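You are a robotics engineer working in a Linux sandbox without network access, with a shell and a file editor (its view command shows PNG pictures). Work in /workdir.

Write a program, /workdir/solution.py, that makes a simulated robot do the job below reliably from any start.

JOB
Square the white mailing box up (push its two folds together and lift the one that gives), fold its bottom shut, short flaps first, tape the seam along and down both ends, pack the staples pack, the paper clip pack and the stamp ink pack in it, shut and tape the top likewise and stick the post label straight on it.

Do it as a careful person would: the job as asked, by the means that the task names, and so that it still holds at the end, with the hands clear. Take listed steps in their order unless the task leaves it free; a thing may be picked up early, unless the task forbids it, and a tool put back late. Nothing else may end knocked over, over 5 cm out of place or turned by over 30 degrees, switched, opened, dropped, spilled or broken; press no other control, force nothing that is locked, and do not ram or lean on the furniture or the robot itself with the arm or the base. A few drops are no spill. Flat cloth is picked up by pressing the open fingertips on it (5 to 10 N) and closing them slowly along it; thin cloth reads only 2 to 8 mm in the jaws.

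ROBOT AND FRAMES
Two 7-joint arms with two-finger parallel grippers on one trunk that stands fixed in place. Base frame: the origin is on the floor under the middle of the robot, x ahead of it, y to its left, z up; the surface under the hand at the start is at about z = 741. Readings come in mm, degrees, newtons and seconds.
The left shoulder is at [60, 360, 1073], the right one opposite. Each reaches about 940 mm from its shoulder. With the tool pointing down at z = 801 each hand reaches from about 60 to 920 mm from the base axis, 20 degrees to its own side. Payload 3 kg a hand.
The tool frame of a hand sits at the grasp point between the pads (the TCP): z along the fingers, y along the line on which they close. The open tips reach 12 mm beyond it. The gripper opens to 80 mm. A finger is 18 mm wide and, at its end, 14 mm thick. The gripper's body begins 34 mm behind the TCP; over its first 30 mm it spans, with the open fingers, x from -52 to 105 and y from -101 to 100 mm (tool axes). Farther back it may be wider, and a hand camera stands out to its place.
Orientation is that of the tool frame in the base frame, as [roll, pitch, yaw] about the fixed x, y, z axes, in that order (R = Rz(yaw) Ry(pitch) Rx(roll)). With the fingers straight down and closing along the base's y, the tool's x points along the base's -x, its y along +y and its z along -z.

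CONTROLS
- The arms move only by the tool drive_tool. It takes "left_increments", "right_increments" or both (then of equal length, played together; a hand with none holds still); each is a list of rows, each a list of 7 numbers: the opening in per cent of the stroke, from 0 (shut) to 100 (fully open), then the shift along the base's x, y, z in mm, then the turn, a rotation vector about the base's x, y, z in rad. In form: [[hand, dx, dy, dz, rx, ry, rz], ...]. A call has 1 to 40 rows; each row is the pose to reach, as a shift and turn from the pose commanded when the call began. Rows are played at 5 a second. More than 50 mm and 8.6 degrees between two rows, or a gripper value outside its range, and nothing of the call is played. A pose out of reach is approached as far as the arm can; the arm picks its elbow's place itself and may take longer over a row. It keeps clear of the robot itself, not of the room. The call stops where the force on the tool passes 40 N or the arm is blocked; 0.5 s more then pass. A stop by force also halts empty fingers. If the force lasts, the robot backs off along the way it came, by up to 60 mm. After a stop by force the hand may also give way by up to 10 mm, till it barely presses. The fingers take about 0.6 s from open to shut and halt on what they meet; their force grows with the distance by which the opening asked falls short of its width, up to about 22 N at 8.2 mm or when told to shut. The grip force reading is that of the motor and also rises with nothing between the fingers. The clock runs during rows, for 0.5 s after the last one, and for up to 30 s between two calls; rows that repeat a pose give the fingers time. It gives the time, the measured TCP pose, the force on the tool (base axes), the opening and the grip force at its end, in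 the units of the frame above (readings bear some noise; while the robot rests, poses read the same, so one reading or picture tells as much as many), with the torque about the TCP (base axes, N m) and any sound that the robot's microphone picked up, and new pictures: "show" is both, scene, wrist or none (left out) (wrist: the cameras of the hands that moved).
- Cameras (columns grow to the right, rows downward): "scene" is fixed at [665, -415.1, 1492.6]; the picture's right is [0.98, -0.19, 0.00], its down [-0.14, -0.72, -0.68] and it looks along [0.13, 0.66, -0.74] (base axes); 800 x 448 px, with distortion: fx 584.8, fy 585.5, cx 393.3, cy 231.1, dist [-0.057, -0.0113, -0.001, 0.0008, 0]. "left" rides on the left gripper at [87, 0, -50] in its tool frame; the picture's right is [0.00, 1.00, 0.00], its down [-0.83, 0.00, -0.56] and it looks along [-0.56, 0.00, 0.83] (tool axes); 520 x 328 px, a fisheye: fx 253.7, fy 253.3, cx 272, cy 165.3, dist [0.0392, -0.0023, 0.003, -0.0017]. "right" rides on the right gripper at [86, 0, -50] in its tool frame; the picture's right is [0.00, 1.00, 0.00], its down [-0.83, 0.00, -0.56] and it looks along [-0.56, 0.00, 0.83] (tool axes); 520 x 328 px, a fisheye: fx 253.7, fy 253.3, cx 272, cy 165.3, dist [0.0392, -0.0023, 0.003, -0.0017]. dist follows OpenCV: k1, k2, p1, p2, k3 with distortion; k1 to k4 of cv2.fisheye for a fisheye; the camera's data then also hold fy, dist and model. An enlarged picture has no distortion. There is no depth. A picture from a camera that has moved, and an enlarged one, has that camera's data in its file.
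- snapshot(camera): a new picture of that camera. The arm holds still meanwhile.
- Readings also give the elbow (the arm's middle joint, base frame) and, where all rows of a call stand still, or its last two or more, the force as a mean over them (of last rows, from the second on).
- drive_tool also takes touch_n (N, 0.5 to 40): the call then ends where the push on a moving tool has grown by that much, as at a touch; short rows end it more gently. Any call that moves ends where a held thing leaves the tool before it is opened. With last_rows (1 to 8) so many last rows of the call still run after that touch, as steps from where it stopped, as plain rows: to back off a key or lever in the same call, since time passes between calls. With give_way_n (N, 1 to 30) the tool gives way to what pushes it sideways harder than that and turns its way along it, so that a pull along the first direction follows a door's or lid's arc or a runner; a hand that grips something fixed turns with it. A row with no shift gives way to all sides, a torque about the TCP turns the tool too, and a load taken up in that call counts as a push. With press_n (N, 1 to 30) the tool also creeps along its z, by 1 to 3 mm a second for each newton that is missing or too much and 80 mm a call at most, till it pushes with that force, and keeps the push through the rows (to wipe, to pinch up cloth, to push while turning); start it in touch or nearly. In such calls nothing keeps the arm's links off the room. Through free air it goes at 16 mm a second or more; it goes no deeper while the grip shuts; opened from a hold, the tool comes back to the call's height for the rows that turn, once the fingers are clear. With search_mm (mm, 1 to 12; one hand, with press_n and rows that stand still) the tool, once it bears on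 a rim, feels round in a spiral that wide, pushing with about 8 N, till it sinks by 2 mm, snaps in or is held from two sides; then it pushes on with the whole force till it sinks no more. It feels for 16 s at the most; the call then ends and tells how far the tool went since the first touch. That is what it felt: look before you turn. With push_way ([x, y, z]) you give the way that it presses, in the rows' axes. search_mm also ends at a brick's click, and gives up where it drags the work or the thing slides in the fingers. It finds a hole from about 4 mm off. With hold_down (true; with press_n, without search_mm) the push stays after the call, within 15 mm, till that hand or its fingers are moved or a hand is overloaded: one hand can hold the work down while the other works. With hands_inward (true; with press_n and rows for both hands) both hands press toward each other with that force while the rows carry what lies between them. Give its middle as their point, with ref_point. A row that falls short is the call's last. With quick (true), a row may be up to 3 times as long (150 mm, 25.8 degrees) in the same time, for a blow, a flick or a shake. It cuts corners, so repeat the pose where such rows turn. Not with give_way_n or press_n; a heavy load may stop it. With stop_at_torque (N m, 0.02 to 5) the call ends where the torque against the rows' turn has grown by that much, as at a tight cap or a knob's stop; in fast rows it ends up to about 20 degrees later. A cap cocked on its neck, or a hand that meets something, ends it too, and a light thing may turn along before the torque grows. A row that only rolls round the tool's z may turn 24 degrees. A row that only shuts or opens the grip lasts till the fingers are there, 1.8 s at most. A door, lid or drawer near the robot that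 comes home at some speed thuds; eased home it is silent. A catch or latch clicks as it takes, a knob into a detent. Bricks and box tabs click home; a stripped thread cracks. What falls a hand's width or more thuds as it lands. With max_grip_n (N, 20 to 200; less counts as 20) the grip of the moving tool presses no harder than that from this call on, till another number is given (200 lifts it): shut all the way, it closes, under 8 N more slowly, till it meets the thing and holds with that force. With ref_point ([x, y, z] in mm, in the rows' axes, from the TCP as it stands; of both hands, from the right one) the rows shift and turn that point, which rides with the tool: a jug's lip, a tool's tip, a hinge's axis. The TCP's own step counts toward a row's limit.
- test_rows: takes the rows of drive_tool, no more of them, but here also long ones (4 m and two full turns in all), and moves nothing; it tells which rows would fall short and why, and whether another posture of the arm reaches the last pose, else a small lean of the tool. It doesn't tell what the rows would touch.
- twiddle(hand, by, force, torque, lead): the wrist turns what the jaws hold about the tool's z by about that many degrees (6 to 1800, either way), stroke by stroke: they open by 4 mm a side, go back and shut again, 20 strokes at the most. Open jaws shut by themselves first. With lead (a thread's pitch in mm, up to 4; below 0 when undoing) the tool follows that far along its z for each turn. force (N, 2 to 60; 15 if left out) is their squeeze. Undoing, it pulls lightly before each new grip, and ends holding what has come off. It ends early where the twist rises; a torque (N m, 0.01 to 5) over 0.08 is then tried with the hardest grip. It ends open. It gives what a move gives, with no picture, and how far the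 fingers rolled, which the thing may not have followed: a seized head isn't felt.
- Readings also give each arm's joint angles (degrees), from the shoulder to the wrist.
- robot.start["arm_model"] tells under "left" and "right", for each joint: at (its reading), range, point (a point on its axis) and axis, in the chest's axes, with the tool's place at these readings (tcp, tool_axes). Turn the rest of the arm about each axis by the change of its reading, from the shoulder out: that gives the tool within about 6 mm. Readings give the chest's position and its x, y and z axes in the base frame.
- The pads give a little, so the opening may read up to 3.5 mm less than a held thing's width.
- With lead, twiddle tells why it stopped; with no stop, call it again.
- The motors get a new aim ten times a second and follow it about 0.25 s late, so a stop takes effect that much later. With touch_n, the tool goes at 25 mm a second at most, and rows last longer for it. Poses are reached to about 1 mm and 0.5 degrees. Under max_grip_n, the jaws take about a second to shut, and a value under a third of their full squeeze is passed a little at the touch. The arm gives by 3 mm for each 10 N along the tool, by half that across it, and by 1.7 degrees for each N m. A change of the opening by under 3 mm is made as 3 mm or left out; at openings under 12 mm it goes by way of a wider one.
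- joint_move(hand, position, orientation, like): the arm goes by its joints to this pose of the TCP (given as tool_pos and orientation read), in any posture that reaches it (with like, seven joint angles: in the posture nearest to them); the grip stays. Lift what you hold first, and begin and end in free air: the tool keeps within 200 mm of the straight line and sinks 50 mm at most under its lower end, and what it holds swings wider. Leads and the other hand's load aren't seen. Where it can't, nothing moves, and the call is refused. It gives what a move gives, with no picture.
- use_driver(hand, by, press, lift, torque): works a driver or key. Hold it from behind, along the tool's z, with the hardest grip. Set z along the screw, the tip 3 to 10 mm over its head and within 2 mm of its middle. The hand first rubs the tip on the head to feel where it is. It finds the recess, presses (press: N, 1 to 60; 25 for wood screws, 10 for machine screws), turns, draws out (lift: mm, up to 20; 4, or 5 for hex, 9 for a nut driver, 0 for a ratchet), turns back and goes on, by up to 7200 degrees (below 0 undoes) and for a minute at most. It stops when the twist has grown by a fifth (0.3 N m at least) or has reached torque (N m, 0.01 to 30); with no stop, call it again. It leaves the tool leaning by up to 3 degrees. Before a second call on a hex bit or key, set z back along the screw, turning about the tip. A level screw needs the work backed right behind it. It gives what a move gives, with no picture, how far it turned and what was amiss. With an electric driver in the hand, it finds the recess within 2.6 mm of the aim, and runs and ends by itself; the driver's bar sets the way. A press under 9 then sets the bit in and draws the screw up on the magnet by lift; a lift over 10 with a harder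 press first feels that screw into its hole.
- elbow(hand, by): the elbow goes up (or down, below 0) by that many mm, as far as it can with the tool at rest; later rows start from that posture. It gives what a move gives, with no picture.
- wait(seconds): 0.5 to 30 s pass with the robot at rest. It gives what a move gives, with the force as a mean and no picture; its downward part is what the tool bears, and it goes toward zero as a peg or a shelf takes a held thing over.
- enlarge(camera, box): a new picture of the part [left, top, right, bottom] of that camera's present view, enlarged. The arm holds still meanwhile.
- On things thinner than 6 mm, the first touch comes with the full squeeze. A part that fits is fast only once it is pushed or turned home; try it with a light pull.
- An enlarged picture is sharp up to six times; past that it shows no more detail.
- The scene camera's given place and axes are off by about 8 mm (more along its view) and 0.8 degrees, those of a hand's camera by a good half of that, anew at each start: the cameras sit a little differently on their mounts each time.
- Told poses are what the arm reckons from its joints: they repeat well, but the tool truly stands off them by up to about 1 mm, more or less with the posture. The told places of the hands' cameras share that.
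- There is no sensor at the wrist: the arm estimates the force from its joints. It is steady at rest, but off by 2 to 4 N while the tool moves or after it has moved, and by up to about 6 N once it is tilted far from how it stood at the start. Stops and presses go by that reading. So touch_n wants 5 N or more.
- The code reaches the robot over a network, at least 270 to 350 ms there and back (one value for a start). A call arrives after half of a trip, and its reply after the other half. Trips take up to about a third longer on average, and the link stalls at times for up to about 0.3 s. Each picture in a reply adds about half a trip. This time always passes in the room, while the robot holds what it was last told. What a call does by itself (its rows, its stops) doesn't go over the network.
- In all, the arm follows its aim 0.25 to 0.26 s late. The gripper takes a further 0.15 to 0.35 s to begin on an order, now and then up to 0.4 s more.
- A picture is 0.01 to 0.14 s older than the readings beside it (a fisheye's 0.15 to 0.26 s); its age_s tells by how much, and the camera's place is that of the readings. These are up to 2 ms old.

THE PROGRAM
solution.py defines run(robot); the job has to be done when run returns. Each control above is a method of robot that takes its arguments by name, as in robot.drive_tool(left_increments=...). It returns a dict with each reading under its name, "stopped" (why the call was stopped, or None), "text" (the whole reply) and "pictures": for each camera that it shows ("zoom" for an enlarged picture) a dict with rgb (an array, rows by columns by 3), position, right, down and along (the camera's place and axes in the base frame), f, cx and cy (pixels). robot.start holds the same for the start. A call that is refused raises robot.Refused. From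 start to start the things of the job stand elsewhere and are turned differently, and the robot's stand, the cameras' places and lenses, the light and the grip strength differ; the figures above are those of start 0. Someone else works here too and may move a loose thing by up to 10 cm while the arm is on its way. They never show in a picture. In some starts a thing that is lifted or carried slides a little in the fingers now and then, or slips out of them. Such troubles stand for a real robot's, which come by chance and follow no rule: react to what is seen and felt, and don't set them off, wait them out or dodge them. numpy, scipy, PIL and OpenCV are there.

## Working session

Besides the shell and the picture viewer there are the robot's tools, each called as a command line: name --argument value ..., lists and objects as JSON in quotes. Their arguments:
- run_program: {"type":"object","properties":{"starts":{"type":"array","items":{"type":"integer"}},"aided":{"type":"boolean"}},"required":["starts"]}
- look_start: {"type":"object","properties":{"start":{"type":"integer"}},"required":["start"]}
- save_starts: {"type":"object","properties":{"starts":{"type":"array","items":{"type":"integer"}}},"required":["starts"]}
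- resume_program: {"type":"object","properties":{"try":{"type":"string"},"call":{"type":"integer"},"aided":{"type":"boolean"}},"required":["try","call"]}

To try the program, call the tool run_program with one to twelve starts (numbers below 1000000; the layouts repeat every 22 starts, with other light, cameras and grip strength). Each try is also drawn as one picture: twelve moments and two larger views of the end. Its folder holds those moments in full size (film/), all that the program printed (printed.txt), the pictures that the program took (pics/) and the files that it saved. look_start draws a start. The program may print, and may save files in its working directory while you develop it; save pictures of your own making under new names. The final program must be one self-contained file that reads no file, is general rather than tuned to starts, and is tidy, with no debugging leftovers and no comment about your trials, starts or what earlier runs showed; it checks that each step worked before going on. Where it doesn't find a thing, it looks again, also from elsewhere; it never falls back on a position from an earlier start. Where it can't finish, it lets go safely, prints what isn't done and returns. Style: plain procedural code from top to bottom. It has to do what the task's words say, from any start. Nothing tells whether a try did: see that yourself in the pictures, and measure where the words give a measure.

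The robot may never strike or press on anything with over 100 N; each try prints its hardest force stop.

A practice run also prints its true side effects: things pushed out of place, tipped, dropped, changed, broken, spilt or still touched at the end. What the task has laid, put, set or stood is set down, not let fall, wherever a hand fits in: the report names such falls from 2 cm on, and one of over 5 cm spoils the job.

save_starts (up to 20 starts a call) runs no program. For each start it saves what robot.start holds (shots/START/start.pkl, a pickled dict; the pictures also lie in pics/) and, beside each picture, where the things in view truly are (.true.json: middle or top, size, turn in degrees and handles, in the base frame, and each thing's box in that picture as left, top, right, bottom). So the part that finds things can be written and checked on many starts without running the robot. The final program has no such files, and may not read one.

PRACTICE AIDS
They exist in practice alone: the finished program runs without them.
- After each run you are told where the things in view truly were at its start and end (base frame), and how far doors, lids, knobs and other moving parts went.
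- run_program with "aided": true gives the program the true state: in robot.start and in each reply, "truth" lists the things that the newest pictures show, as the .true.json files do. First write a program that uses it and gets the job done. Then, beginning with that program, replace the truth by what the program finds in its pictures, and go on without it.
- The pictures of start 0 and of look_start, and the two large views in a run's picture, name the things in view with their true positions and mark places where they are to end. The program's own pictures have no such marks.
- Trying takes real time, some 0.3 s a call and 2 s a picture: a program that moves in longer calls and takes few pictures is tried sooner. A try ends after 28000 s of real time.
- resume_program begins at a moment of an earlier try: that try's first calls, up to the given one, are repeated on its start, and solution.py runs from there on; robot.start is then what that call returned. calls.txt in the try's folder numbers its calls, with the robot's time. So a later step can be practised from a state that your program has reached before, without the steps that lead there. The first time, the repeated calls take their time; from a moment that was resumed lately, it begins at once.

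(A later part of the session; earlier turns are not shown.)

run_program --starts '[57,44,59,43,42,41,40,24,26,27,30,32]' --aided true

```text
start 57: the program ran to its end; ended at 1593 s after 803 calls; force stops 0; side effects: none; picture: runs/074_start57/film.png
truly, at the start (base frame, mm): white mailing box middle [724.0, -136.0, 744.0], turned -86.0 degrees; staples pack middle [827.0, 138.0, 768.0], turned -98.0 degrees; white mailing box inside top [679.0, -139.0, 821.0], turned -86.0 degrees; paper clip pack middle [915.0, 119.0, 765.0], turned -108.0 degrees; stamp ink pack middle [850.0, 36.0, 768.0], turned -14.0 degrees; post label middle [765.0, -531.0, 817.0], turned -99.0 degrees; white mailing box back bottom flap middle [646.0, -292.0, 753.0], turned to 0.2 degrees (shut 90.0, open 0.0); white mailing box back wall middle [734.0, -285.0, 753.0], turned to 178.0 degrees (shut 90.0, open 0.0); white mailing box front bottom flap middle [635.0, -142.0, 744.0], turned to 0.0 degrees (shut 90.0, open 0.0); white mailing box back top flap middle [823.0, -279.0, 753.0], turned to 0.0 degrees (shut 90.0, open 0.0); white mailing box left bottom flap middle [636.0, -107.0, 751.0], turned to 0.0 degrees (shut 90.0, open 0.0); red tape gun middle [604.0, -532.0, 771.0], turned -111.0 degrees; order board middle [862.0, 89.0, 746.0], turned -102.0 degrees; white mailing box left wall middle [721.0, -101.0, 751.0], turned to 2.0 degrees (shut 90.0, open 0.0); label feeder middle [797.0, -536.0, 780.0], turned -99.0 degrees; white mailing box front top flap middle [812.0, -130.0, 744.0], turned to 0.0 degrees (shut 90.0, open 0.0)
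truly, at the end (base frame, mm): white mailing box middle [655.0, -44.0, 795.0], turned 0.0 degrees; post label middle [654.0, -77.0, 847.0], turned -91.0 degrees; red tape gun middle [617.0, -535.0, 771.0], turned -91.0 degrees; white mailing box front top flap middle [655.0, -82.0, 845.0], turned to 90.4 degrees (shut 90.0, open 0.0); white mailing box left top flap middle [584.0, -119.0, 838.0], turned to 94.4 degrees (shut 90.0, open 0.0); white mailing box back top flap middle [660.0, -159.0, 845.0], turned to 90.3 degrees (shut 90.0, open 0.0); white mailing box left wall middle [546.0, -120.0, 795.0], turned to 87.6 degrees (shut 90.0, open 0.0); white mailing box back wall middle [660.0, -197.0, 795.0], turned to 92.4 degrees (shut 90.0, open 0.0)
truly, parts that move: white mailing box back bottom flap turns from 90 (shut) to 0 (open) degrees: 0.2 at the start, 0.2 to 90.4 on the way, 90 at the end; white mailing box back wall turns from 90 (shut) to 0 (open) degrees: 178 at the start, 45 to 178 on the way, 92.4 at the end; white mailing box front bottom flap turns from 90 (shut) to 0 (open) degrees: 0 at the start, 0 to 90.4 on the way, 90 at the end; white mailing box back top flap turns from 90 (shut) to 0 (open) degrees: 0 at the start, -120.4 to 90.4 on the way, 90.3 at the end; white mailing box left bottom flap turns from 90 (shut) to 0 (open) degrees: 0 at the start, 0 to 152.8 on the way, 89.8 at the end; white mailing box left wall turns from 90 (shut) to 0 (open) degrees: 2 at the start, 2 to 135 on the way, 87.6 at the end; white mailing box front top flap turns from 90 (shut) to 0 (open) degrees: 0 at the start, -106.8 to 90.4 on the way, 90.4 at the end; white mailing box left top flap turns from 90 (shut) to 0 (open) degrees: 0 at the start,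 0 to 155.7 on the way, 94.4 at the end
Could not lift its fold: a finger came down on the box.
  call 85
Could not lift its fold: a finger came down on the box.
  call 112
Could not lift its fold: a finger came down on the box.
  call 139
Could not lift its fold: a finger came down on the box.
  call 166
end: step 20 calls 798 clock 1583 real 1490

start 44: the program ran to its end; ended at 1474 s after 704 calls; force stops 1, the hardest at 40 N; side effects: none; picture: runs/074_start44/film.png
truly, at the start (base frame, mm): white mailing box middle [712.0, 249.0, 745.0], turned -83.0 degrees; staples pack middle [644.0, 546.0, 768.0], turned -72.0 degrees; white mailing box inside top [668.0, 244.0, 821.0], turned -83.0 degrees; paper clip pack middle [731.0, 568.0, 766.0], turned -82.0 degrees; stamp ink pack middle [711.0, 465.0, 769.0], turned 12.0 degrees; post label middle [859.0, -61.0, 818.0], turned -76.0 degrees; white mailing box back bottom flap middle [642.0, 90.0, 754.0], turned to 0.0 degrees (shut 90.0, open 0.0); white mailing box back wall middle [730.0, 100.0, 754.0], turned to 178.0 degrees (shut 90.0, open 0.0); white mailing box back top flap middle [818.0, 111.0, 754.0], turned to 0.0 degrees (shut 90.0, open 0.0); label feeder middle [891.0, -53.0, 780.0], turned -76.0 degrees; order board middle [698.0, 518.0, 747.0], turned -76.0 degrees; red tape gun middle [756.0, -190.0, 772.0], turned -78.0 degrees; white mailing box left bottom flap middle [624.0, 274.0, 751.0], turned to 0.0 degrees (shut 90.0, open 0.0); white mailing box front bottom flap middle [624.0, 238.0, 745.0], turned to 0.0 degrees (shut 90.0, open 0.0); white mailing box left wall middle [708.0, 284.0, 751.0], turned to 2.0 degrees (shut 90.0, open 0.0); white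 mailing box front top flap middle [800.0, 260.0, 745.0], turned to 0.0 degrees (shut 90.0, open 0.0)
truly, at the end (base frame, mm): white mailing box middle [611.0, 193.0, 795.0], turned 1.0 degrees; post label middle [610.0, 157.0, 848.0], turned -90.0 degrees; red tape gun middle [755.0, -191.0, 772.0], turned -78.0 degrees; white mailing box back top flap middle [619.0, 77.0, 846.0], turned to 90.3 degrees (shut 90.0, open 0.0); white mailing box back wall middle [620.0, 39.0, 795.0], turned to 92.5 degrees (shut 90.0, open 0.0); white mailing box left top flap middle [542.0, 116.0, 840.0], turned to 92.9 degrees (shut 90.0, open 0.0); white mailing box front top flap middle [612.0, 154.0, 846.0], turned to 90.4 degrees (shut 90.0, open 0.0); white mailing box left wall middle [504.0, 114.0, 795.0], turned to 87.5 degrees (shut 90.0, open 0.0); order board middle [698.0, 518.0, 747.0], turned -76.0 degrees
truly, parts that move: white mailing box back bottom flap turns from 90 (shut) to 0 (open) degrees: 0 at the start, 0 to 90.4 on the way, 90 at the end; white mailing box back wall turns from 90 (shut) to 0 (open) degrees: 178 at the start, 45 to 178 on the way, 92.5 at the end; white mailing box back top flap turns from 90 (shut) to 0 (open) degrees: 0 at the start, -107.5 to 90.4 on the way, 90.3 at the end; white mailing box left bottom flap turns from 90 (shut) to 0 (open) degrees: 0 at the start, 0 to 154.6 on the way, 90.7 at the end; white mailing box front bottom flap turns from 90 (shut) to 0 (open) degrees: 0 at the start, 0 to 90.4 on the way, 90 at the end; white mailing box left wall turns from 90 (shut) to 0 (open) degrees: 2 at the start, 2 to 135 on the way, 87.5 at the end; white mailing box front top flap turns from 90 (shut) to 0 (open) degrees: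 0 at the start, -112.2 to 90.4 on the way, 90.4 at the end; white mailing box left top flap turns from 90 (shut) to 0 (open) degrees: 0 at the start, 0 to 153.3 on the way, 92.9 at the end
Could not stick the label on: stopped in row 1 (right hand): the force on the tool passed its limit at 40 N (the readings are from after the stop); the commanded pose is now the measured one.
  call 634
end: step 20 calls 700 clock 1463 real 1467

start 59: the program ran to its end; ended at 1776 s after 867 calls; force stops 0; side effects: none; picture: runs/074_start59/film.png
truly, at the start (base frame, mm): white mailing box middle [701.0, -101.0, 739.0], turned -70.0 degrees; staples pack middle [796.0, 181.0, 763.0], turned -96.0 degrees; white mailing box inside top [659.0, -117.0, 816.0], turned -70.0 degrees; paper clip pack middle [885.0, 165.0, 760.0], turned -106.0 degrees; stamp ink pack middle [824.0, 79.0, 763.0], turned -12.0 degrees; post label middle [748.0, -431.0, 813.0], turned -119.0 degrees; white mailing box back bottom flap middle [669.0, -273.0, 748.0], turned to 0.0 degrees (shut 90.0, open 0.0); white mailing box right bottom flap middle [685.0, -304.0, 742.0], turned to -0.0 degrees (shut 90.0, open 0.0); white mailing box front bottom flap middle [617.0, -132.0, 739.0], turned to 0.0 degrees (shut 90.0, open 0.0); white mailing box left bottom flap middle [609.0, -98.0, 746.0], turned to 0.0 degrees (shut 90.0, open 0.0); red tape gun middle [569.0, -534.0, 766.0], turned -104.0 degrees; white mailing box back wall middle [753.0, -242.0, 748.0], turned to 178.0 degrees (shut 90.0, open 0.0); label feeder middle [777.0, -448.0, 775.0], turned -119.0 degrees; white mailing box left wall middle [689.0, -68.0, 746.0], turned to 2.0 degrees (shut 90.0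, open 0.0); order board middle [834.0, 134.0, 741.0], turned -100.0 degrees; white mailing box back top flap middle [836.0, -211.0, 748.0], turned to 0.0 degrees (shut 90.0, open 0.0)
truly, at the end (base frame, mm): white mailing box middle [610.0, -164.0, 790.0], turned 164.0 degrees; post label middle [637.0, -48.0, 843.0], turned -106.0 degrees; red tape gun middle [575.0, -527.0, 766.0], turned -104.0 degrees; white mailing box front top flap middle [620.0, -128.0, 840.0], turned to 90.3 degrees (shut 90.0, open 0.0); white mailing box back top flap middle [635.0, -52.0, 840.0], turned to 90.3 degrees (shut 90.0, open 0.0); white mailing box right top flap middle [557.0, -68.0, 835.0], turned to 92.2 degrees (shut 90.0, open 0.0); white mailing box back wall middle [646.0, -15.0, 790.0], turned to 92.5 degrees (shut 90.0, open 0.0); white mailing box right wall middle [520.0, -59.0, 790.0], turned to 87.5 degrees (shut 90.0, open 0.0)
truly, parts that move: white mailing box back bottom flap turns from 90 (shut) to 0 (open) degrees: 0 at the start, 0 to 90.4 on the way, 90 at the end; white mailing box right bottom flap turns from 90 (shut) to 0 (open) degrees: -0 at the start, -0.1 to 152.8 on the way, 89.8 at the end; white mailing box front bottom flap turns from 90 (shut) to 0 (open) degrees: 0 at the start, 0 to 90.4 on the way, 90 at the end; white mailing box left bottom flap turns from 90 (shut) to 0 (open) degrees: 0 at the start, 0 to 152.3 on the way, 89.7 at the end; white mailing box back wall turns from 90 (shut) to 0 (open) degrees: 178 at the start, 45 to 178 on the way, 92.5 at the end; white mailing box left wall turns from 90 (shut) to 0 (open) degrees: 2 at the start, 2 to 135 on the way, 87.5 at the end; white mailing box back top flap turns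 from 90 (shut) to 0 (open) degrees: 0 at the start, -106.4 to 90.4 on the way, 90.3 at the end; white mailing box right top flap turns from 90 (shut) to 0 (open) degrees: -0 at the start, -0 to 152.2 on the way, 92.2 at the end
Could not tape the top: the tape does not lie all along the seam.
  call 639
Could not tape the top: the tape does not lie all along the seam.
  call 724
end: step 20 calls 862 clock 1765 real 1767

start 43: the program ran to its end; ended at 1574 s after 746 calls; force stops 0; side effects: none; picture: runs/074_start43/film.png
truly, at the start (base frame, mm): white mailing box middle [702.0, -38.0, 734.0], turned -76.0 degrees; staples pack middle [785.0, 278.0, 758.0], turned -81.0 degrees; white mailing box inside top [659.0, -49.0, 811.0], turned -76.0 degrees; paper clip pack middle [875.0, 287.0, 755.0], turned -91.0 degrees; stamp ink pack middle [839.0, 188.0, 758.0], turned 3.0 degrees; post label middle [832.0, -365.0, 807.0], turned -70.0 degrees; white mailing box back bottom flap middle [651.0, -204.0, 743.0], turned to 0.2 degrees (shut 90.0, open 0.0); white mailing box front bottom flap middle [616.0, -59.0, 734.0], turned to 0.0 degrees (shut 90.0, open 0.0); white mailing box left bottom flap middle [612.0, -24.0, 741.0], turned to 0.0 degrees (shut 90.0, open 0.0); white mailing box back wall middle [738.0, -183.0, 743.0], turned to 178.0 degrees (shut 90.0, open 0.0); white mailing box left wall middle [694.0, -4.0, 741.0], turned to 2.0 degrees (shut 90.0, open 0.0); white mailing box back top flap middle [824.0, -162.0, 743.0], turned to 0.0 degrees (shut 90.0, open 0.0); white mailing box front top flap middle [789.0, -17.0, 734.0], turned to 0.0 degrees (shut 90.0, open 0.0); white mailing box left top flap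 middle [777.0, 16.0, 741.0], turned to 0.0 degrees (shut 90.0, open 0.0); red tape gun middle [681.0, -433.0, 761.0], turned -87.0 degrees; label feeder middle [863.0, -354.0, 770.0], turned -70.0 degrees
truly, at the end (base frame, mm): white mailing box middle [680.0, 46.0, 785.0], turned -11.0 degrees; post label middle [676.0, 13.0, 837.0], turned -101.0 degrees; red tape gun middle [680.0, -431.0, 761.0], turned -83.0 degrees; white mailing box left top flap middle [597.0, -14.0, 830.0], turned to 91.6 degrees (shut 90.0, open 0.0); white mailing box back top flap middle [664.0, -68.0, 835.0], turned to 90.3 degrees (shut 90.0, open 0.0); white mailing box back wall middle [657.0, -106.0, 785.0], turned to 92.5 degrees (shut 90.0, open 0.0); white mailing box front top flap middle [673.0, 9.0, 835.0], turned to 90.3 degrees (shut 90.0, open 0.0); white mailing box left wall middle [559.0, -8.0, 785.0], turned to 87.5 degrees (shut 90.0, open 0.0)
truly, parts that move: white mailing box back bottom flap turns from 90 (shut) to 0 (open) degrees: 0.2 at the start, 0.2 to 90.4 on the way, 90 at the end; white mailing box front bottom flap turns from 90 (shut) to 0 (open) degrees: 0 at the start, 0 to 90.4 on the way, 90 at the end; white mailing box left bottom flap turns from 90 (shut) to 0 (open) degrees: 0 at the start, 0 to 153.2 on the way, 89.9 at the end; white mailing box back wall turns from 90 (shut) to 0 (open) degrees: 178 at the start, 45 to 178 on the way, 92.5 at the end; white mailing box left wall turns from 90 (shut) to 0 (open) degrees: 2 at the start, 2 to 135 on the way, 87.5 at the end; white mailing box back top flap turns from 90 (shut) to 0 (open) degrees: 0 at the start, -106.2 to 90.4 on the way, 90.3 at the end; white mailing box front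 top flap turns from 90 (shut) to 0 (open) degrees: 0 at the start, -107.9 to 90.4 on the way, 90.3 at the end; white mailing box left top flap turns from 90 (shut) to 0 (open) degrees: 0 at the start, 0 to 151.3 on the way, 91.6 at the end
Could not tape the bottom: the tape gun has slipped out of the jaws.
  call 224
Could not tape the top: the tape gun has slipped out of the jaws.
  call 590
end: step 20 calls 741 clock 1562 real 1549

start 42: the program ran to its end; ended at 1401 s after 683 calls; force stops 0; side effects: none; picture: runs/074_start42/film.png
truly, at the start (base frame, mm): staples pack middle [799.0, 211.0, 760.0], turned -95.0 degrees; white mailing box inside top [671.0, -47.0, 813.0], turned -95.0 degrees; paper clip pack middle [887.0, 197.0, 757.0], turned -105.0 degrees; stamp ink pack middle [828.0, 110.0, 760.0], turned -11.0 degrees; post label middle [767.0, -404.0, 809.0], turned -71.0 degrees; white mailing box back bottom flap middle [613.0, -192.0, 745.0], turned to 0.0 degrees (shut 90.0, open 0.0); white mailing box right bottom flap middle [613.0, -227.0, 739.0], turned to -0.0 degrees (shut 90.0, open 0.0); white mailing box back wall middle [701.0, -200.0, 745.0], turned to 178.0 degrees (shut 90.0, open 0.0); white mailing box right wall middle [698.0, -235.0, 739.0], turned to 2.0 degrees (shut 90.0, open 0.0); white mailing box front bottom flap middle [627.0, -43.0, 736.0], turned to 0.0 degrees (shut 90.0, open 0.0); white mailing box left bottom flap middle [634.0, -8.0, 742.0], turned to 0.0 degrees (shut 90.0, open 0.0); white mailing box back top flap middle [790.0, -208.0, 745.0], turned to 0.0 degrees (shut 90.0, open 0.0); white mailing box right top flap middle [782.0, -243.0, 739.0], turned to -0.0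 degrees (shut 90.0, open 0.0); white mailing box left wall middle [718.0, -16.0, 742.0], turned to 2.0 degrees (shut 90.0, open 0.0); red tape gun middle [620.0, -454.0, 763.0], turned -95.0 degrees; label feeder middle [798.0, -394.0, 772.0], turned -71.0 degrees
truly, at the end (base frame, mm): white mailing box middle [640.0, -138.0, 787.0], turned 166.0 degrees; post label middle [666.0, -23.0, 839.0], turned -105.0 degrees; red tape gun middle [620.0, -448.0, 763.0], turned -94.0 degrees; white mailing box right top flap middle [585.0, -43.0, 831.0], turned to 93.4 degrees (shut 90.0, open 0.0); white mailing box front top flap middle [650.0, -101.0, 837.0], turned to 90.3 degrees (shut 90.0, open 0.0); white mailing box back top flap middle [663.0, -24.0, 837.0], turned to 90.3 degrees (shut 90.0, open 0.0); white mailing box back wall middle [672.0, 13.0, 787.0], turned to 92.5 degrees (shut 90.0, open 0.0); white mailing box right wall middle [548.0, -35.0, 787.0], turned to 87.5 degrees (shut 90.0, open 0.0)
truly, parts that move: white mailing box back bottom flap turns from 90 (shut) to 0 (open) degrees: 0 at the start, -0.2 to 90.4 on the way, 90 at the end; white mailing box right bottom flap turns from 90 (shut) to 0 (open) degrees: -0 at the start, -0.1 to 155.3 on the way, 91.1 at the end; white mailing box back wall turns from 90 (shut) to 0 (open) degrees: 178 at the start, 45 to 178 on the way, 92.5 at the end; white mailing box right wall turns from 90 (shut) to 0 (open) degrees: 2 at the start, 2 to 135 on the way, 87.5 at the end; white mailing box front bottom flap turns from 90 (shut) to 0 (open) degrees: 0 at the start, 0 to 90.4 on the way, 90 at the end; white mailing box left bottom flap turns from 90 (shut) to 0 (open) degrees: 0 at the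 start, 0 to 152.1 on the way, 89.7 at the end; white mailing box back top flap turns from 90 (shut) to 0 (open) degrees: 0 at the start, -105.7 to 90.4 on the way, 90.3 at the end; white mailing box right top flap turns from 90 (shut) to 0 (open) degrees: -0 at the start, -0 to 154.2 on the way, 93.4 at the end
end: step 20 calls 679 clock 1392 real 1428

start 41: the program ran to its end; ended at 1594 s after 776 calls; force stops 0; side effects: none; picture: runs/074_start41/film.png
truly, at the start (base frame, mm): white mailing box middle [717.0, -62.0, 743.0], turned -83.0 degrees; staples pack middle [779.0, 219.0, 766.0], turned -90.0 degrees; white mailing box inside top [672.0, -67.0, 819.0], turned -83.0 degrees; paper clip pack middle [869.0, 212.0, 764.0], turned -100.0 degrees; stamp ink pack middle [817.0, 121.0, 767.0], turned -6.0 degrees; post label middle [795.0, -413.0, 816.0], turned -121.0 degrees; white mailing box left bottom flap middle [628.0, -38.0, 749.0], turned to 0.0 degrees (shut 90.0, open 0.0); white mailing box back bottom flap middle [647.0, -222.0, 752.0], turned to 0.0 degrees (shut 90.0, open 0.0); order board middle [821.0, 175.0, 745.0], turned -94.0 degrees; white mailing box left wall middle [712.0, -27.0, 749.0], turned to 2.0 degrees (shut 90.0, open 0.0); white mailing box right bottom flap middle [656.0, -256.0, 745.0], turned to -0.0 degrees (shut 90.0, open 0.0); white mailing box front bottom flap middle [629.0, -73.0, 743.0], turned to 0.0 degrees (shut 90.0, open 0.0); white mailing box left top flap middle [797.0, -16.0, 749.0], turned to 0.0 degrees (shut 90.0, open 0.0); white mailing box back wall middle [736.0, -211.0, 752.0], turned to 178.0 degrees (shut 90.0, open 0.0); white mailing box right wall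 middle [740.0, -246.0, 745.0], turned to 2.0 degrees (shut 90.0, open 0.0); white mailing box front top flap middle [805.0, -51.0, 743.0], turned to 0.0 degrees (shut 90.0, open 0.0)
truly, at the end (base frame, mm): white mailing box middle [663.0, 14.0, 793.0], turned -14.0 degrees; post label middle [655.0, -20.0, 846.0], turned -103.0 degrees; red tape gun middle [603.0, -479.0, 770.0], turned -98.0 degrees; white mailing box back top flap middle [639.0, -100.0, 844.0], turned to 90.3 degrees (shut 90.0, open 0.0); white mailing box back wall middle [630.0, -137.0, 793.0], turned to 91.8 degrees (shut 90.0, open 0.0); white mailing box left top flap middle [575.0, -43.0, 838.0], turned to 93.0 degrees (shut 90.0, open 0.0); white mailing box front top flap middle [653.0, -23.0, 844.0], turned to 90.4 degrees (shut 90.0, open 0.0); white mailing box left wall middle [538.0, -35.0, 793.0], turned to 88.2 degrees (shut 90.0, open 0.0)
truly, parts that move: white mailing box left bottom flap turns from 90 (shut) to 0 (open) degrees: 0 at the start, 0 to 152.6 on the way, 89.9 at the end; white mailing box back bottom flap turns from 90 (shut) to 0 (open) degrees: 0 at the start, 0 to 90.5 on the way, 90 at the end; white mailing box left wall turns from 90 (shut) to 0 (open) degrees: 2 at the start, 2 to 135 on the way, 88.2 at the end; white mailing box right bottom flap turns from 90 (shut) to 0 (open) degrees: -0 at the start, -0.1 to 153.8 on the way, 90.2 at the end; white mailing box front bottom flap turns from 90 (shut) to 0 (open) degrees: 0 at the start, 0 to 90.4 on the way, 90.1 at the end; white mailing box left top flap turns from 90 (shut) to 0 (open) degrees: 0 at the start, 0 to 153.5 on the way, 93 at the end; white mailing box back wall turns from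 90 (shut) to 0 (open) degrees: 178 at the start, 45 to 178 on the way, 91.8 at the end; white mailing box right wall turns from 90 (shut) to 0 (open) degrees: 2 at the start, 2 to 135 on the way, 88.2 at the end
Could not pack the staples pack: the staples pack has slipped out of the jaws.
  call 423
Could not pack the staples pack: the staples pack has slipped out of the jaws.
  call 458
end: step 20 calls 770 clock 1580 real 1553

start 40: the program ran to its end; ended at 1381 s after 678 calls; force stops 0; side effects: none; picture: runs/074_start40/film.png
truly, at the start (base frame, mm): white mailing box middle [719.0, -120.0, 740.0], turned -118.0 degrees; staples pack middle [827.0, 184.0, 764.0], turned -97.0 degrees; white mailing box inside top [679.0, -99.0, 817.0], turned -118.0 degrees; paper clip pack middle [915.0, 166.0, 761.0], turned -107.0 degrees; stamp ink pack middle [852.0, 82.0, 764.0], turned -13.0 degrees; post label middle [763.0, -500.0, 813.0], turned -121.0 degrees; white mailing box back bottom flap middle [570.0, -211.0, 749.0], turned to 0.0 degrees (shut 90.0, open 0.0); white mailing box right bottom flap middle [557.0, -244.0, 742.0], turned to -0.0 degrees (shut 90.0, open 0.0); white mailing box back wall middle [649.0, -253.0, 749.0], turned to 178.0 degrees (shut 90.0, open 0.0); white mailing box back top flap middle [727.0, -294.0, 749.0], turned to 0.0 degrees (shut 90.0, open 0.0); white mailing box left bottom flap middle [660.0, -49.0, 746.0], turned to 0.0 degrees (shut 90.0, open 0.0); red tape gun middle [570.0, -497.0, 767.0], turned -92.0 degrees; white mailing box front bottom flap middle [640.0, -79.0, 740.0], turned to 0.0 degrees (shut 90.0, open 0.0); order board middle [863.0, 135.0, 742.0], turned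 -101.0 degrees; white mailing box left wall middle [735.0, -89.0, 746.0], turned to 2.0 degrees (shut 90.0, open 0.0); white mailing box front top flap middle [797.0, -162.0, 740.0], turned to 0.0 degrees (shut 90.0, open 0.0)
truly, at the end (base frame, mm): white mailing box middle [661.0, -171.0, 791.0], turned 174.0 degrees; post label middle [672.0, -52.0, 843.0], turned -96.0 degrees; red tape gun middle [571.0, -498.0, 767.0], turned -91.0 degrees; white mailing box back top flap middle [667.0, -56.0, 841.0], turned to 90.3 degrees (shut 90.0, open 0.0); white mailing box back wall middle [671.0, -18.0, 790.0], turned to 92.5 degrees (shut 90.0, open 0.0); white mailing box front top flap middle [665.0, -133.0, 841.0], turned to 90.3 degrees (shut 90.0, open 0.0); white mailing box right top flap middle [593.0, -85.0, 835.0], turned to 93.0 degrees (shut 90.0, open 0.0); white mailing box right wall middle [555.0, -83.0, 791.0], turned to 87.5 degrees (shut 90.0, open 0.0)
truly, parts that move: white mailing box back bottom flap turns from 90 (shut) to 0 (open) degrees: 0 at the start, 0 to 90.4 on the way, 90 at the end; white mailing box right bottom flap turns from 90 (shut) to 0 (open) degrees: -0 at the start, -0.1 to 150.8 on the way, 89.7 at the end; white mailing box back wall turns from 90 (shut) to 0 (open) degrees: 178 at the start, 45 to 178 on the way, 92.5 at the end; white mailing box back top flap turns from 90 (shut) to 0 (open) degrees: 0 at the start, -105.9 to 90.4 on the way, 90.3 at the end; white mailing box left bottom flap turns from 90 (shut) to 0 (open) degrees: 0 at the start, 0 to 152.6 on the way, 89.8 at the end; white mailing box front bottom flap turns from 90 (shut) to 0 (open) degrees: 0 at the start, 0 to 90.4 on the way,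 90 at the end; white mailing box left wall turns from 90 (shut) to 0 (open) degrees: 2 at the start, 2 to 135 on the way, 87.5 at the end; white mailing box front top flap turns from 90 (shut) to 0 (open) degrees: 0 at the start, -106.2 to 90.4 on the way, 90.3 at the end
end: step 20 calls 673 clock 1370 real 1388

start 24: the program ran to its end; ended at 1391 s after 680 calls; force stops 0; side effects: none; picture: runs/074_start24/film.png
truly, at the start (base frame, mm): white mailing box middle [684.0, 70.0, 746.0], turned -72.0 degrees; staples pack middle [717.0, 377.0, 769.0], turned -78.0 degrees; white mailing box inside top [642.0, 56.0, 822.0], turned -72.0 degrees; paper clip pack middle [806.0, 389.0, 767.0], turned -88.0 degrees; stamp ink pack middle [774.0, 289.0, 770.0], turned 6.0 degrees; post label middle [836.0, -293.0, 819.0], turned -89.0 degrees; order board middle [767.0, 343.0, 748.0], turned -82.0 degrees; white mailing box back bottom flap middle [645.0, -100.0, 755.0], turned to 0.0 degrees (shut 90.0, open 0.0); white mailing box right bottom flap middle [659.0, -132.0, 748.0], turned to -0.0 degrees (shut 90.0, open 0.0); white mailing box back wall middle [730.0, -73.0, 755.0], turned to 178.0 degrees (shut 90.0, open 0.0); white mailing box right wall middle [740.0, -107.0, 748.0], turned to 2.0 degrees (shut 90.0, open 0.0); white mailing box left wall middle [674.0, 103.0, 752.0], turned to 2.0 degrees (shut 90.0, open 0.0); white mailing box left top flap middle [755.0, 129.0, 752.0], turned to 0.0 degrees (shut 90.0, open 0.0); white mailing box left bottom flap middle [593.0, 78.0, 752.0], turned to 0.0 degrees (shut 90.0, open 0.0); white mailing box back top flap middle [814.0, -46.0, 755.0], turned to 0.0 degrees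 (shut 90.0, open 0.0); white mailing box right top flap middle [821.0, -81.0, 748.0], turned to -0.0 degrees (shut 90.0, open 0.0)
truly, at the end (base frame, mm): white mailing box middle [647.0, -45.0, 796.0], turned 175.0 degrees; post label middle [654.0, 73.0, 849.0], turned -95.0 degrees; red tape gun middle [707.0, -365.0, 773.0], turned -86.0 degrees; white mailing box right top flap middle [578.0, 40.0, 841.0], turned to 92.8 degrees (shut 90.0, open 0.0); white mailing box front top flap middle [651.0, -7.0, 847.0], turned to 90.3 degrees (shut 90.0, open 0.0); white mailing box back top flap middle [652.0, 70.0, 847.0], turned to 90.4 degrees (shut 90.0, open 0.0); white mailing box back wall middle [655.0, 108.0, 796.0], turned to 92.5 degrees (shut 90.0, open 0.0); white mailing box right wall middle [540.0, 42.0, 796.0], turned to 87.5 degrees (shut 90.0, open 0.0); order board middle [767.0, 343.0, 748.0], turned -82.0 degrees
truly, parts that move: white mailing box back bottom flap turns from 90 (shut) to 0 (open) degrees: 0 at the start, 0 to 90.4 on the way, 90 at the end; white mailing box right bottom flap turns from 90 (shut) to 0 (open) degrees: -0 at the start, -0.1 to 151.3 on the way, 89.7 at the end; white mailing box back wall turns from 90 (shut) to 0 (open) degrees: 178 at the start, 45 to 178 on the way, 92.5 at the end; white mailing box right wall turns from 90 (shut) to 0 (open) degrees: 2 at the start, 2 to 135 on the way, 87.5 at the end; white mailing box left wall turns from 90 (shut) to 0 (open) degrees: 2 at the start, 2 to 135 on the way, 87.5 at the end; white mailing box left top flap turns from 90 (shut) to 0 (open) degrees: 0 at the start, 0 to 150.8 on the way, 91.4 at the end; white mailing box left bottom flap turns from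 90 (shut) to 0 (open) degrees: 0 at the start, 0 to 153.5 on the way, 90 at the end; white mailing box back top flap turns from 90 (shut) to 0 (open) degrees: 0 at the start, -106 to 90.4 on the way, 90.4 at the end
end: step 20 calls 676 clock 1381 real 1394

start 26: the program ran to its end; ended at 1469 s after 706 calls; force stops 0; side effects: none; picture: runs/074_start26/film.png
truly, at the start (base frame, mm): white mailing box middle [742.0, 20.0, 745.0], turned -90.0 degrees; staples pack middle [799.0, 300.0, 769.0], turned -86.0 degrees; white mailing box inside top [698.0, 20.0, 822.0], turned -90.0 degrees; paper clip pack middle [889.0, 299.0, 766.0], turned -96.0 degrees; stamp ink pack middle [844.0, 204.0, 769.0], turned -2.0 degrees; post label middle [826.0, -346.0, 818.0], turned -90.0 degrees; white mailing box back bottom flap middle [652.0, -129.0, 754.0], turned to 0.0 degrees (shut 90.0, open 0.0); red tape gun middle [664.0, -434.0, 772.0], turned -90.0 degrees; white mailing box back wall middle [741.0, -130.0, 754.0], turned to 178.0 degrees (shut 90.0, open 0.0); label feeder middle [859.0, -346.0, 781.0], turned -90.0 degrees; white mailing box back top flap middle [830.0, -131.0, 754.0], turned to 0.0 degrees (shut 90.0, open 0.0); white mailing box left bottom flap middle [657.0, 56.0, 752.0], turned to 0.0 degrees (shut 90.0, open 0.0); white mailing box front bottom flap middle [653.0, 21.0, 745.0], turned to 0.0 degrees (shut 90.0, open 0.0); order board middle [844.0, 259.0, 747.0], turned -90.0 degrees; white mailing box left wall middle [742.0, 55.0, 752.0], turned to 2.0 degrees (shut 90.0, open 0.0)
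truly, at the end (base frame, mm): white mailing box middle [653.0, -77.0, 796.0], turned 171.0 degrees; post label middle [669.0, 41.0, 849.0], turned -99.0 degrees; red tape gun middle [665.0, -438.0, 772.0], turned -91.0 degrees; white mailing box right top flap middle [590.0, 12.0, 841.0], turned to 92.4 degrees (shut 90.0, open 0.0); white mailing box front top flap middle [660.0, -39.0, 846.0], turned to 90.3 degrees (shut 90.0, open 0.0); white mailing box back top flap middle [666.0, 38.0, 846.0], turned to 90.3 degrees (shut 90.0, open 0.0); white mailing box back wall middle [672.0, 76.0, 796.0], turned to 92.5 degrees (shut 90.0, open 0.0); white mailing box right wall middle [552.0, 17.0, 796.0], turned to 87.5 degrees (shut 90.0, open 0.0)
truly, parts that move: white mailing box back bottom flap turns from 90 (shut) to 0 (open) degrees: 0 at the start, 0 to 90.4 on the way, 90 at the end; white mailing box back wall turns from 90 (shut) to 0 (open) degrees: 178 at the start, 45 to 178 on the way, 92.5 at the end; white mailing box back top flap turns from 90 (shut) to 0 (open) degrees: 0 at the start, -107.6 to 90.4 on the way, 90.3 at the end; white mailing box left bottom flap turns from 90 (shut) to 0 (open) degrees: 0 at the start, 0 to 152.8 on the way, 89.8 at the end; white mailing box front bottom flap turns from 90 (shut) to 0 (open) degrees: 0 at the start, 0 to 90.4 on the way, 90 at the end; white mailing box left wall turns from 90 (shut) to 0 (open) degrees: 2 at the start, 2 to 135 on the way, 87.5 at the end; white mailing box front top flap turns from 90 (shut) to 0 (open) degrees: 0 at the start, -124.3 to 90.4 on the way, 90.3 at the end; white mailing box left top flap turns from 90 (shut) to 0 (open) degrees: 0 at the start, 0 to 151.6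 on the way, 91.9 at the end
Could not tape the bottom: the tape gun has slipped out of the jaws.
  call 218
end: step 20 calls 701 clock 1459 real 1469

start 27: the program ran to its end; ended at 1415 s after 697 calls; force stops 0; side effects: none; picture: runs/074_start27/film.png
truly, at the start (base frame, mm): staples pack middle [778.0, 336.0, 774.0], turned -88.0 degrees; white mailing box inside top [669.0, 33.0, 827.0], turned -112.0 degrees; paper clip pack middle [868.0, 332.0, 772.0], turned -98.0 degrees; stamp ink pack middle [819.0, 239.0, 775.0], turned -4.0 degrees; post label middle [825.0, -387.0, 824.0], turned -71.0 degrees; white mailing box back bottom flap middle [573.0, -90.0, 760.0], turned to 0.0 degrees (shut 90.0, open 0.0); white mailing box right bottom flap middle [563.0, -124.0, 753.0], turned to -0.0 degrees (shut 90.0, open 0.0); white mailing box back wall middle [655.0, -123.0, 760.0], turned to 178.0 degrees (shut 90.0, open 0.0); white mailing box back top flap middle [738.0, -155.0, 760.0], turned to 0.0 degrees (shut 90.0, open 0.0); white mailing box front bottom flap middle [628.0, 49.0, 751.0], turned to 0.0 degrees (shut 90.0, open 0.0); white mailing box left bottom flap middle [645.0, 81.0, 757.0], turned to 0.0 degrees (shut 90.0, open 0.0); white mailing box left wall middle [724.0, 49.0, 757.0], turned to 2.0 degrees (shut 90.0, open 0.0); white mailing box front top flap middle [793.0, -16.0, 751.0], turned to 0.0 degrees (shut 90.0, open 0.0); white mailing box left top flap middle [803.0, 18.0, 757.0], turned to 0.0 degrees (shut 90.0, open 0.0); red tape gun middle [668.0, -440.0, 778.0], turned -103.0 degrees; label feeder middle [857.0, -376.0, 786.0], turned -71.0 degrees
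truly, at the end (base frame, mm): white mailing box middle [662.0, -78.0, 805.0], turned 170.0 degrees; post label middle [677.0, 40.0, 855.0], turned -99.0 degrees; red tape gun middle [672.0, -431.0, 778.0], turned -103.0 degrees; white mailing box right top flap middle [599.0, 13.0, 847.0], turned to 93.8 degrees (shut 90.0, open 0.0); white mailing box front top flap middle [668.0, -39.0, 854.0], turned to 90.4 degrees (shut 90.0, open 0.0); white mailing box back top flap middle [675.0, 38.0, 853.0], turned to 90.4 degrees (shut 90.0, open 0.0); white mailing box right wall middle [561.0, 17.0, 803.0], turned to 87.5 degrees (shut 90.0, open 0.0); white mailing box back wall middle [681.0, 74.0, 801.0], turned to 92.5 degrees (shut 90.0, open 0.0)
truly, parts that move: white mailing box back bottom flap turns from 90 (shut) to 0 (open) degrees: 0 at the start, -0.3 to 90.4 on the way, 88.4 at the end; white mailing box right bottom flap turns from 90 (shut) to 0 (open) degrees: -0 at the start, -0.1 to 153.8 on the way, 90.2 at the end; white mailing box back wall turns from 90 (shut) to 0 (open) degrees: 178 at the start, 45 to 178 on the way, 92.5 at the end; white mailing box back top flap turns from 90 (shut) to 0 (open) degrees: 0 at the start, -105.8 to 90.4 on the way, 90.4 at the end; white mailing box front bottom flap turns from 90 (shut) to 0 (open) degrees: 0 at the start, 0 to 90.4 on the way, 88.8 at the end; white mailing box left bottom flap turns from 90 (shut) to 0 (open) degrees: 0 at the start, 0 to 153.7 on the way, 90.1 at the end; white mailing box left wall turns from 90 (shut) to 0 (open) degrees: 2 at the start, 2 to 135 on the way, 87.5 at the end; white mailing box front top flap turns from 90 (shut) to 0 (open) degrees: 0 at the start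, -114.6 to 90.5 on the way, 90.4 at the end
end: step 20 calls 692 clock 1406 real 1428

start 30: the program ran to its end; ended at 1441 s after 670 calls; force stops 0; side effects: none; picture: runs/074_start30/film.png
truly, at the start (base frame, mm): white mailing box middle [713.0, 177.0, 735.0], turned -93.0 degrees; staples pack middle [727.0, 486.0, 759.0], turned -68.0 degrees; white mailing box inside top [668.0, 180.0, 812.0], turned -93.0 degrees; paper clip pack middle [812.0, 514.0, 756.0], turned -78.0 degrees; stamp ink pack middle [799.0, 409.0, 759.0], turned 16.0 degrees; post label middle [924.0, -170.0, 809.0], turned -89.0 degrees; white mailing box right bottom flap middle [619.0, -3.0, 738.0], turned to -0.0 degrees (shut 90.0, open 0.0); white mailing box back bottom flap middle [617.0, 32.0, 744.0], turned to 0.0 degrees (shut 90.0, open 0.0); white mailing box right wall middle [704.0, -8.0, 738.0], turned to 2.0 degrees (shut 90.0, open 0.0); white mailing box back wall middle [705.0, 28.0, 744.0], turned to 178.0 degrees (shut 90.0, open 0.0); white mailing box front bottom flap middle [624.0, 182.0, 735.0], turned to 0.0 degrees (shut 90.0, open 0.0); order board middle [782.0, 462.0, 737.0], turned -72.0 degrees; white mailing box left bottom flap middle [630.0, 217.0, 742.0], turned to 0.0 degrees (shut 90.0, open 0.0); white mailing box right top flap middle [789.0, -12.0, 738.0], turned to -0.0 degrees (shut 90.0, open 0.0); white mailing box back top flap middle [794.0, 23.0, 744.0], turned to 0.0 degrees (shut 90.0, open 0.0)
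truly, at the end (base frame, mm): white mailing box middle [661.0, 139.0, 786.0], turned -5.0 degrees; post label middle [659.0, 106.0, 838.0], turned -94.0 degrees; red tape gun middle [765.0, -267.0, 762.0], turned -65.0 degrees; white mailing box left top flap middle [585.0, 70.0, 831.0], turned to 92.9 degrees (shut 90.0, open 0.0); white mailing box back wall middle [655.0, -15.0, 786.0], turned to 92.5 degrees (shut 90.0, open 0.0); white mailing box back top flap middle [658.0, 23.0, 836.0], turned to 90.3 degrees (shut 90.0, open 0.0); white mailing box front top flap middle [658.0, 101.0, 836.0], turned to 90.3 degrees (shut 90.0, open 0.0); white mailing box left wall middle [546.0, 71.0, 786.0], turned to 87.5 degrees (shut 90.0, open 0.0)
truly, parts that move: white mailing box right bottom flap turns from 90 (shut) to 0 (open) degrees: -0 at the start, -0.1 to 152.6 on the way, 89.8 at the end; white mailing box back bottom flap turns from 90 (shut) to 0 (open) degrees: 0 at the start, -0.1 to 90.4 on the way, 90 at the end; white mailing box right wall turns from 90 (shut) to 0 (open) degrees: 2 at the start, 2 to 135 on the way, 87.5 at the end; white mailing box back wall turns from 90 (shut) to 0 (open) degrees: 178 at the start, 45 to 178 on the way, 92.5 at the end; white mailing box front bottom flap turns from 90 (shut) to 0 (open) degrees: 0 at the start, 0 to 90.4 on the way, 90 at the end; white mailing box left bottom flap turns from 90 (shut) to 0 (open) degrees: 0 at the start, 0 to 152.4 on the way, 89.7 at the end; white mailing box right top flap turns from 90 (shut) to 0 (open) degrees: -0 at the start, -0 to 153.5 on the way, 93.1 at the end; white mailing box back top flap turns from 90 (shut) to 0 (open) degrees: 0 at the start, -107.9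 to 90.4 on the way, 90.3 at the end
end: step 20 calls 666 clock 1432 real 1442

start 32: the program ran to its end; ended at 290 s after 162 calls; force stops 0; side effects: none; picture: runs/074_start32/film.png
truly, at the start (base frame, mm): staples pack middle [714.0, 562.0, 767.0], turned -74.0 degrees; white mailing box inside top [695.0, 227.0, 820.0], turned -97.0 degrees; paper clip pack middle [802.0, 581.0, 764.0], turned -84.0 degrees; stamp ink pack middle [777.0, 479.0, 767.0], turned 10.0 degrees; post label middle [900.0, -72.0, 816.0], turned -63.0 degrees; white mailing box right bottom flap middle [633.0, 47.0, 745.0], turned to -0.0 degrees (shut 90.0, open 0.0); white mailing box back bottom flap middle [633.0, 83.0, 752.0], turned to 0.0 degrees (shut 90.0, open 0.0); white mailing box left bottom flap middle [659.0, 266.0, 749.0], turned to 0.0 degrees (shut 90.0, open 0.0); white mailing box right wall middle [717.0, 37.0, 745.0], turned to 2.0 degrees (shut 90.0, open 0.0); white mailing box back wall middle [722.0, 72.0, 752.0], turned to 178.0 degrees (shut 90.0, open 0.0); white mailing box front bottom flap middle [651.0, 232.0, 743.0], turned to 0.0 degrees (shut 90.0, open 0.0); white mailing box right top flap middle [802.0, 28.0, 745.0], turned to -0.0 degrees (shut 90.0, open 0.0); white mailing box left wall middle [743.0, 256.0, 749.0], turned to 2.0 degrees (shut 90.0, open 0.0); white mailing box back top flap middle [810.0, 62.0, 752.0], turned to 0.0 degrees (shut 90.0, open 0.0); red tape gun middle [734.0, -207.0, 770.0], turned -80.0 degrees; order board middle [766.0, 532.0, 745.0], turned -78.0 degrees
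truly, at the end (base frame, mm): white mailing box middle [618.0, 241.0, 743.0], turned -88.0 degrees; staples pack middle [714.0, 562.0, 767.0], turned -74.0 degrees; white mailing box inside top [573.0, 239.0, 820.0], turned -88.0 degrees; paper clip pack middle [802.0, 581.0, 764.0], turned -84.0 degrees; stamp ink pack middle [777.0, 479.0, 767.0], turned 10.0 degrees; post label middle [900.0, -72.0, 816.0], turned -63.0 degrees; red tape gun middle [734.0, -207.0, 770.0], turned -80.0 degrees; white mailing box right bottom flap middle [538.0, 59.0, 774.0], turned to -0.2 degrees (shut 90.0, open 0.0); white mailing box back bottom flap middle [533.0, 102.0, 808.0], turned to 0.6 degrees (shut 90.0, open 0.0); white mailing box right wall middle [623.0, 61.0, 774.0], turned to 24.3 degrees (shut 90.0, open 0.0); white mailing box back wall middle [621.0, 104.0, 808.0], turned to 155.7 degrees (shut 90.0, open 0.0); white mailing box right top flap middle [708.0, 64.0, 774.0], turned to -0.0 degrees (shut 90.0, open 0.0); white mailing box back top flap middle [710.0, 107.0, 808.0], turned to 0.0 degrees (shut 90.0, open 0.0); white mailing box left bottom flap middle [532.0, 281.0, 777.0], turned to 0.4 degrees (shut 90.0, open 0.0)
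truly, parts that move: white mailing box right bottom flap turns from 90 (shut) to 0 (open) degrees: -0 at the start, -0.2 to -0 on the way, -0.2 at the end; white mailing box back bottom flap turns from 90 (shut) to 0 (open) degrees: 0 at the start, 0 to 0.6 on the way, 0.6 at the end; white mailing box left bottom flap turns from 90 (shut) to 0 (open) degrees: 0 at the start, 0 to 0.4 on the way, 0.4 at the end; white mailing box right wall turns from 90 (shut) to 0 (open) degrees: 2 at the start, 2 to 73.6 on the way, 24.3 at the end; white mailing box back wall turns from 90 (shut) to 0 (open) degrees: 178 at the start, 106.4 to 178 on the way, 155.7 at the end; white mailing box front bottom flap turns from 90 (shut) to 0 (open) degrees: 0 at the start, 0 to 0 on the way, 0 at the end; white mailing box right top flap turns from 90 (shut) to 0 (open) degrees: -0 at the start, -0 to -0 on the way, -0 at the end; white mailing box left wall turns from 90 (shut) to 0 (open) degrees: 2 at the start, 2 to 73.6 on the way, 24.3 at the end
Could not square it up: the right arm cannot reach its work.
  call 98
Could not square it up: the right arm cannot reach its work.
  call 112
Could not square it up: the right arm cannot reach its work.
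  call 126
Could not square it up: the right arm cannot reach its work.
  call 140
Could not square it up: the right arm cannot reach its work.
  call 154
Not done: square it up; stand it bottom up; fold the bottom's short flaps; turn it for taping; fold the bottom's long flaps; tape the bottom; turn it over; spread the top's long flaps; turn it for packing; pack the staples pack; pack the paper clip pack; pack the stamp ink pack; fold the top's short flaps; turn it back for taping; fold the top's long flaps; tape the top; stick the label on; press the label down
end: step 3 calls 157 clock 279 real 326
```

```bash
cd /workdir
sed -n 1,60p runs/074_start32/log.txt | cut -c1-220; grep -n "def travel" -A45 p/2kin.py
```

```text
0  == 0 find the things call 0 clock 0 real 0 cpu 0
3  table [416.1 692.3 741. ] 12.799999999999997 37.46886420249939
3    all leaflet rec 1 0.54 moved None err None
3    all box rec 2 0.50 moved None err [-10.9   2.1   0.   -0.5] [ 2.  0. -0.  0.  0.] [ 0.  0. -0.  0.  0.]
3  travel left [ -5.2 -46.  -15.2 159.3 -11.9  66.1 -11. ] room 15
5  travel right [ 31.3  55.9   2.2  47.3  -7.3  79.5 -62.7] room 20
9  travel right [42.7 36.4  0.3 84.2 -5.8 55.7 54.3] room 57
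12  travel right [26.2 39.3 10.4 87.7 -7.8 47.7 -2.9] room 60
15  travel right [ 22.3  -4.3  -3.8 125.1  -0.3  59.2  18.6] room 49
17  travel left [  9.8  28.3   4.6  92.9 -13.7  65.7 -52.8] room 66
21  travel left [ 23.3  16.    0.4 116.6  -7.2  44.2  60.5] room 57
24  travel left [  6.8  19.1   7.1 121.   -3.3  34.1  -2.2] room 53
27  travel left [ -9.9  11.1  -0.2 113.3   0.   55.6  -0.9] room 50
30  travel right [ 9.6 21.   1.  98.9 -0.4 60.1  1.1] room 72
34    locate box rec 3 0.47 moved [ 5.1 -3.2  0.8] err [-4.8 -1.2  0.   0.4] [ 2. -0. -0. -0.  0.] [ 0. -0. -0. -0.  0.]
34  calibrate [ 4.8  2.3 -0.2 -0.1] 0.78 [(324, np.float64(0.79)), (398, np.float64(0.78)), (342, np.float64(0.77)), (293, np.float64(0.76)), (374, np.float64(0.78)), (382, np.float64(0.81)), (372, np.float64(0.8)), (240
34  table [419.8 697.  740.8] 13.000000000000002 104.52125714719296
34    all leaflet rec 4 0.75 moved [-5.7  2.3 -2. ] err None
34    all board rec 5 0.69 moved None err [-0.5 -0.8 -0.2 -0.3]
34    all tape gun rec 6 0.71 moved None err [ 0.1  2.6 -0.2  0.7]
34    all label feeder rec 7 0.80 moved None err [-0.6 -0.7 -0.2  0.2]
34    all staples pack rec 8 0.74 moved None err [ 0.6 -1.5 -0.5 -0.2]
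34    all paper clip pack rec 9 0.70 moved None err [-1.8 -1.3 -0.5 -0.8]
34    all stamp ink pack rec 10 0.76 moved None err [-1.1 -0.6 -0.5 -0.6]
35  travel left [ -3.1  10.    3.1 137.6  -1.   32.4  13.8] room 36
40  calibrate [ 0. -0. -0. -0.] 0.78 [(324, np.float64(0.78)), (398, np.float64(0.79)), (342, np.float64(0.77)), (293, np.float64(0.76)), (374, np.float64(0.78)), (382, np.float64(0.81)), (372, np.float64(0.8)), (240, np
40  table [419.8 697.  740.9] 13.000000000000002 104.4990059286356
40  surveyed z err -0.09999999999990905
41  travel left [ -2.7   7.1  11.5 118.7   1.6  51.4 -42.9] room 55
43  travel right [ 19.   32.6  13.2  81.4  -4.8  63.8 -41.4] room 54
47    locate box rec 12 0.76 moved [-1.1  0.  -0. ] err [-1.   1.2 -0.1  0.3] [ 2.  0. -0. -0.  0.] [-0.  0. -0. -0.  0.]
47  == 1 slide the flat box clear call 47 clock 89 real 139 cpu 20
47  place [  85.  -488.7    0. ] 1.0 room -8 clear 5
47  aside [0. 0.] 0.0 [[21, 21, 21, 22, 24, 27, 32, 38], [22, 22, 31, 41, 59, 77, 75, 69]]
48  travel left [ -2.1  33.6   2.  108.4  24.9  43.   63.8] room 35
51  travel right [ 54.3  49.3 -23.9  87.8  48.4  42.  101. ] room 18
57    check box rec 13 0.74 moved [0.8 0.1 0.2] err [-1.3  1.4 -0.1  0.4] [ 2.  0. -0. -0.  0.] [ 0. -0. -0. -0. -0.]
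63  travel right [ 34.6  16.8   0.4 104.9   3.1  55.4 -43.7] room 69
66  travel left [  9.9 -13.4  -0.2 142.8   3.2  47.5 -39.5] room 31
70    locate box rec 14 0.79 moved [4.  0.2 0.3] err [-2.   0.5 -0.1 -0. ] [ 2.  0. -0. -0.  0.] [-0.  0. -0. -0.  0.]
70  == 2 lift its fold call 70 clock 141 real 216 cpu 31
71  travel left [  2.4  23.3  -3.1 126.6   2.5  30.2 -90.9] room 37
74  travel right [ 74.   51.  -51.2 101.1  49.1  53.3  89.6] room 16
79    check box rec 15 0.72 moved [ 1.8 -0.7  0.1] err [ 0.3 -0.4 -0.1 -0.2] [ 2.  0. -0. -0.  0.] [ 0.  0. -0. -0. -0.]
82  felt [np.float64(0.2999999999999545), np.float64(0.7999999999999545)]
86  travel left [  9.4 -15.7  -0.8 140.    2.8  52.6 -39.4] room 34
89  travel right [ 34.9  16.7   0.4 100.1   3.   60.2 -43.8] room 73
94    locate box rec 16 0.73 moved [ 0.1  1.1 -0.1] err [-1.4  0.5 -0.1 -0.4] [24.  0. -0. -0.  0.] [ 0. -0. -0. -0.  0.]
94  == 3 square it up call 94 clock 197 real 263 cpu 33
95  travel left [  8.2  24.9  -8.4 126.2   7.2  29.2 -94.1] room 33
98 !! travel right [-24.2  54.5  59.5 106.  -42.2  39.7  49.7] room -29
98    File "solution.py", line 1962, in carry_out
    step(*arguments)
    ~~~~^^^^^^^^^^^^
  File "solution.py", line 1356, in square_box
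    ways = approach("box", squaring_ways(S["form"]["shear"]), {"left": 50, "right": 40})
  File "solution.py", line 1188, in approach
    travel(hand, placed(base(before), ways)[hand], i == 0, [(base(before) @ T, half) for T, half in keep_off])
    ~~~~~~^^^^^^^^^^^^^^^^^^^^^^^^^^^^^^^^^^^^^^^^^^^^^^^^^^^^^^^^^^^^^^^^^^^^^^^^^^^^^^^^^^^^^^^^^^^^^^^^^^^^
  File "solution.py", line 394, in travel
170:def travel(hand, way, other_idle=False, keep_off=()):
171-    """Bring the hand through free air to the first pose of a way, in a posture that suits the rest of it."""
172-    goal, room = posture(hand, way, keep_off)
173-    if other_idle and clearance(hand, goal, [])[0] < 15:
174-        park(HANDS[hand == "left"])
175-        goal, room = posture(hand, way, keep_off)
176-    log("travel", hand, goal, "room %.0f" % room, loud=room < 8)  # DEV
177-    check(room >= -3 and clearance(hand, goal, [])[0] >= -12, "the %s arm cannot reach its work" % hand)
178-    for seed in range(4):
179-        try:
180-            for stop in route(hand, goal, seed):
181-                here = joints(hand)
182-                far = np.max(np.abs(stop - here) / ([50] * 6 + [75 if hand in S["held"] else 150]))
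183-                for q in np.linspace(here, stop, int(far) + 2)[1:] if far > 0.06 else []:
184-                    T = chain(hand, q)[0][0]
185-                    angles = Rotation.from_matrix(T[:3, :3]).as_euler("xyz", degrees=True)
186-                    reply = S["robot"].joint_move(hand=hand, position=T[:3, 3].tolist(), orientation=angles.tolist(), like=q.tolist())
187-                    S["aim"][hand] = T
188-                    check(not note(reply)["stopped"], reply["stopped"])
189-            return go(hand, way[0])
190-        except S["robot"].Refused as e:
191-            print("refused", e, q)  # DEV
192-    raise Trouble("no clear way for the %s arm" % hand)
```

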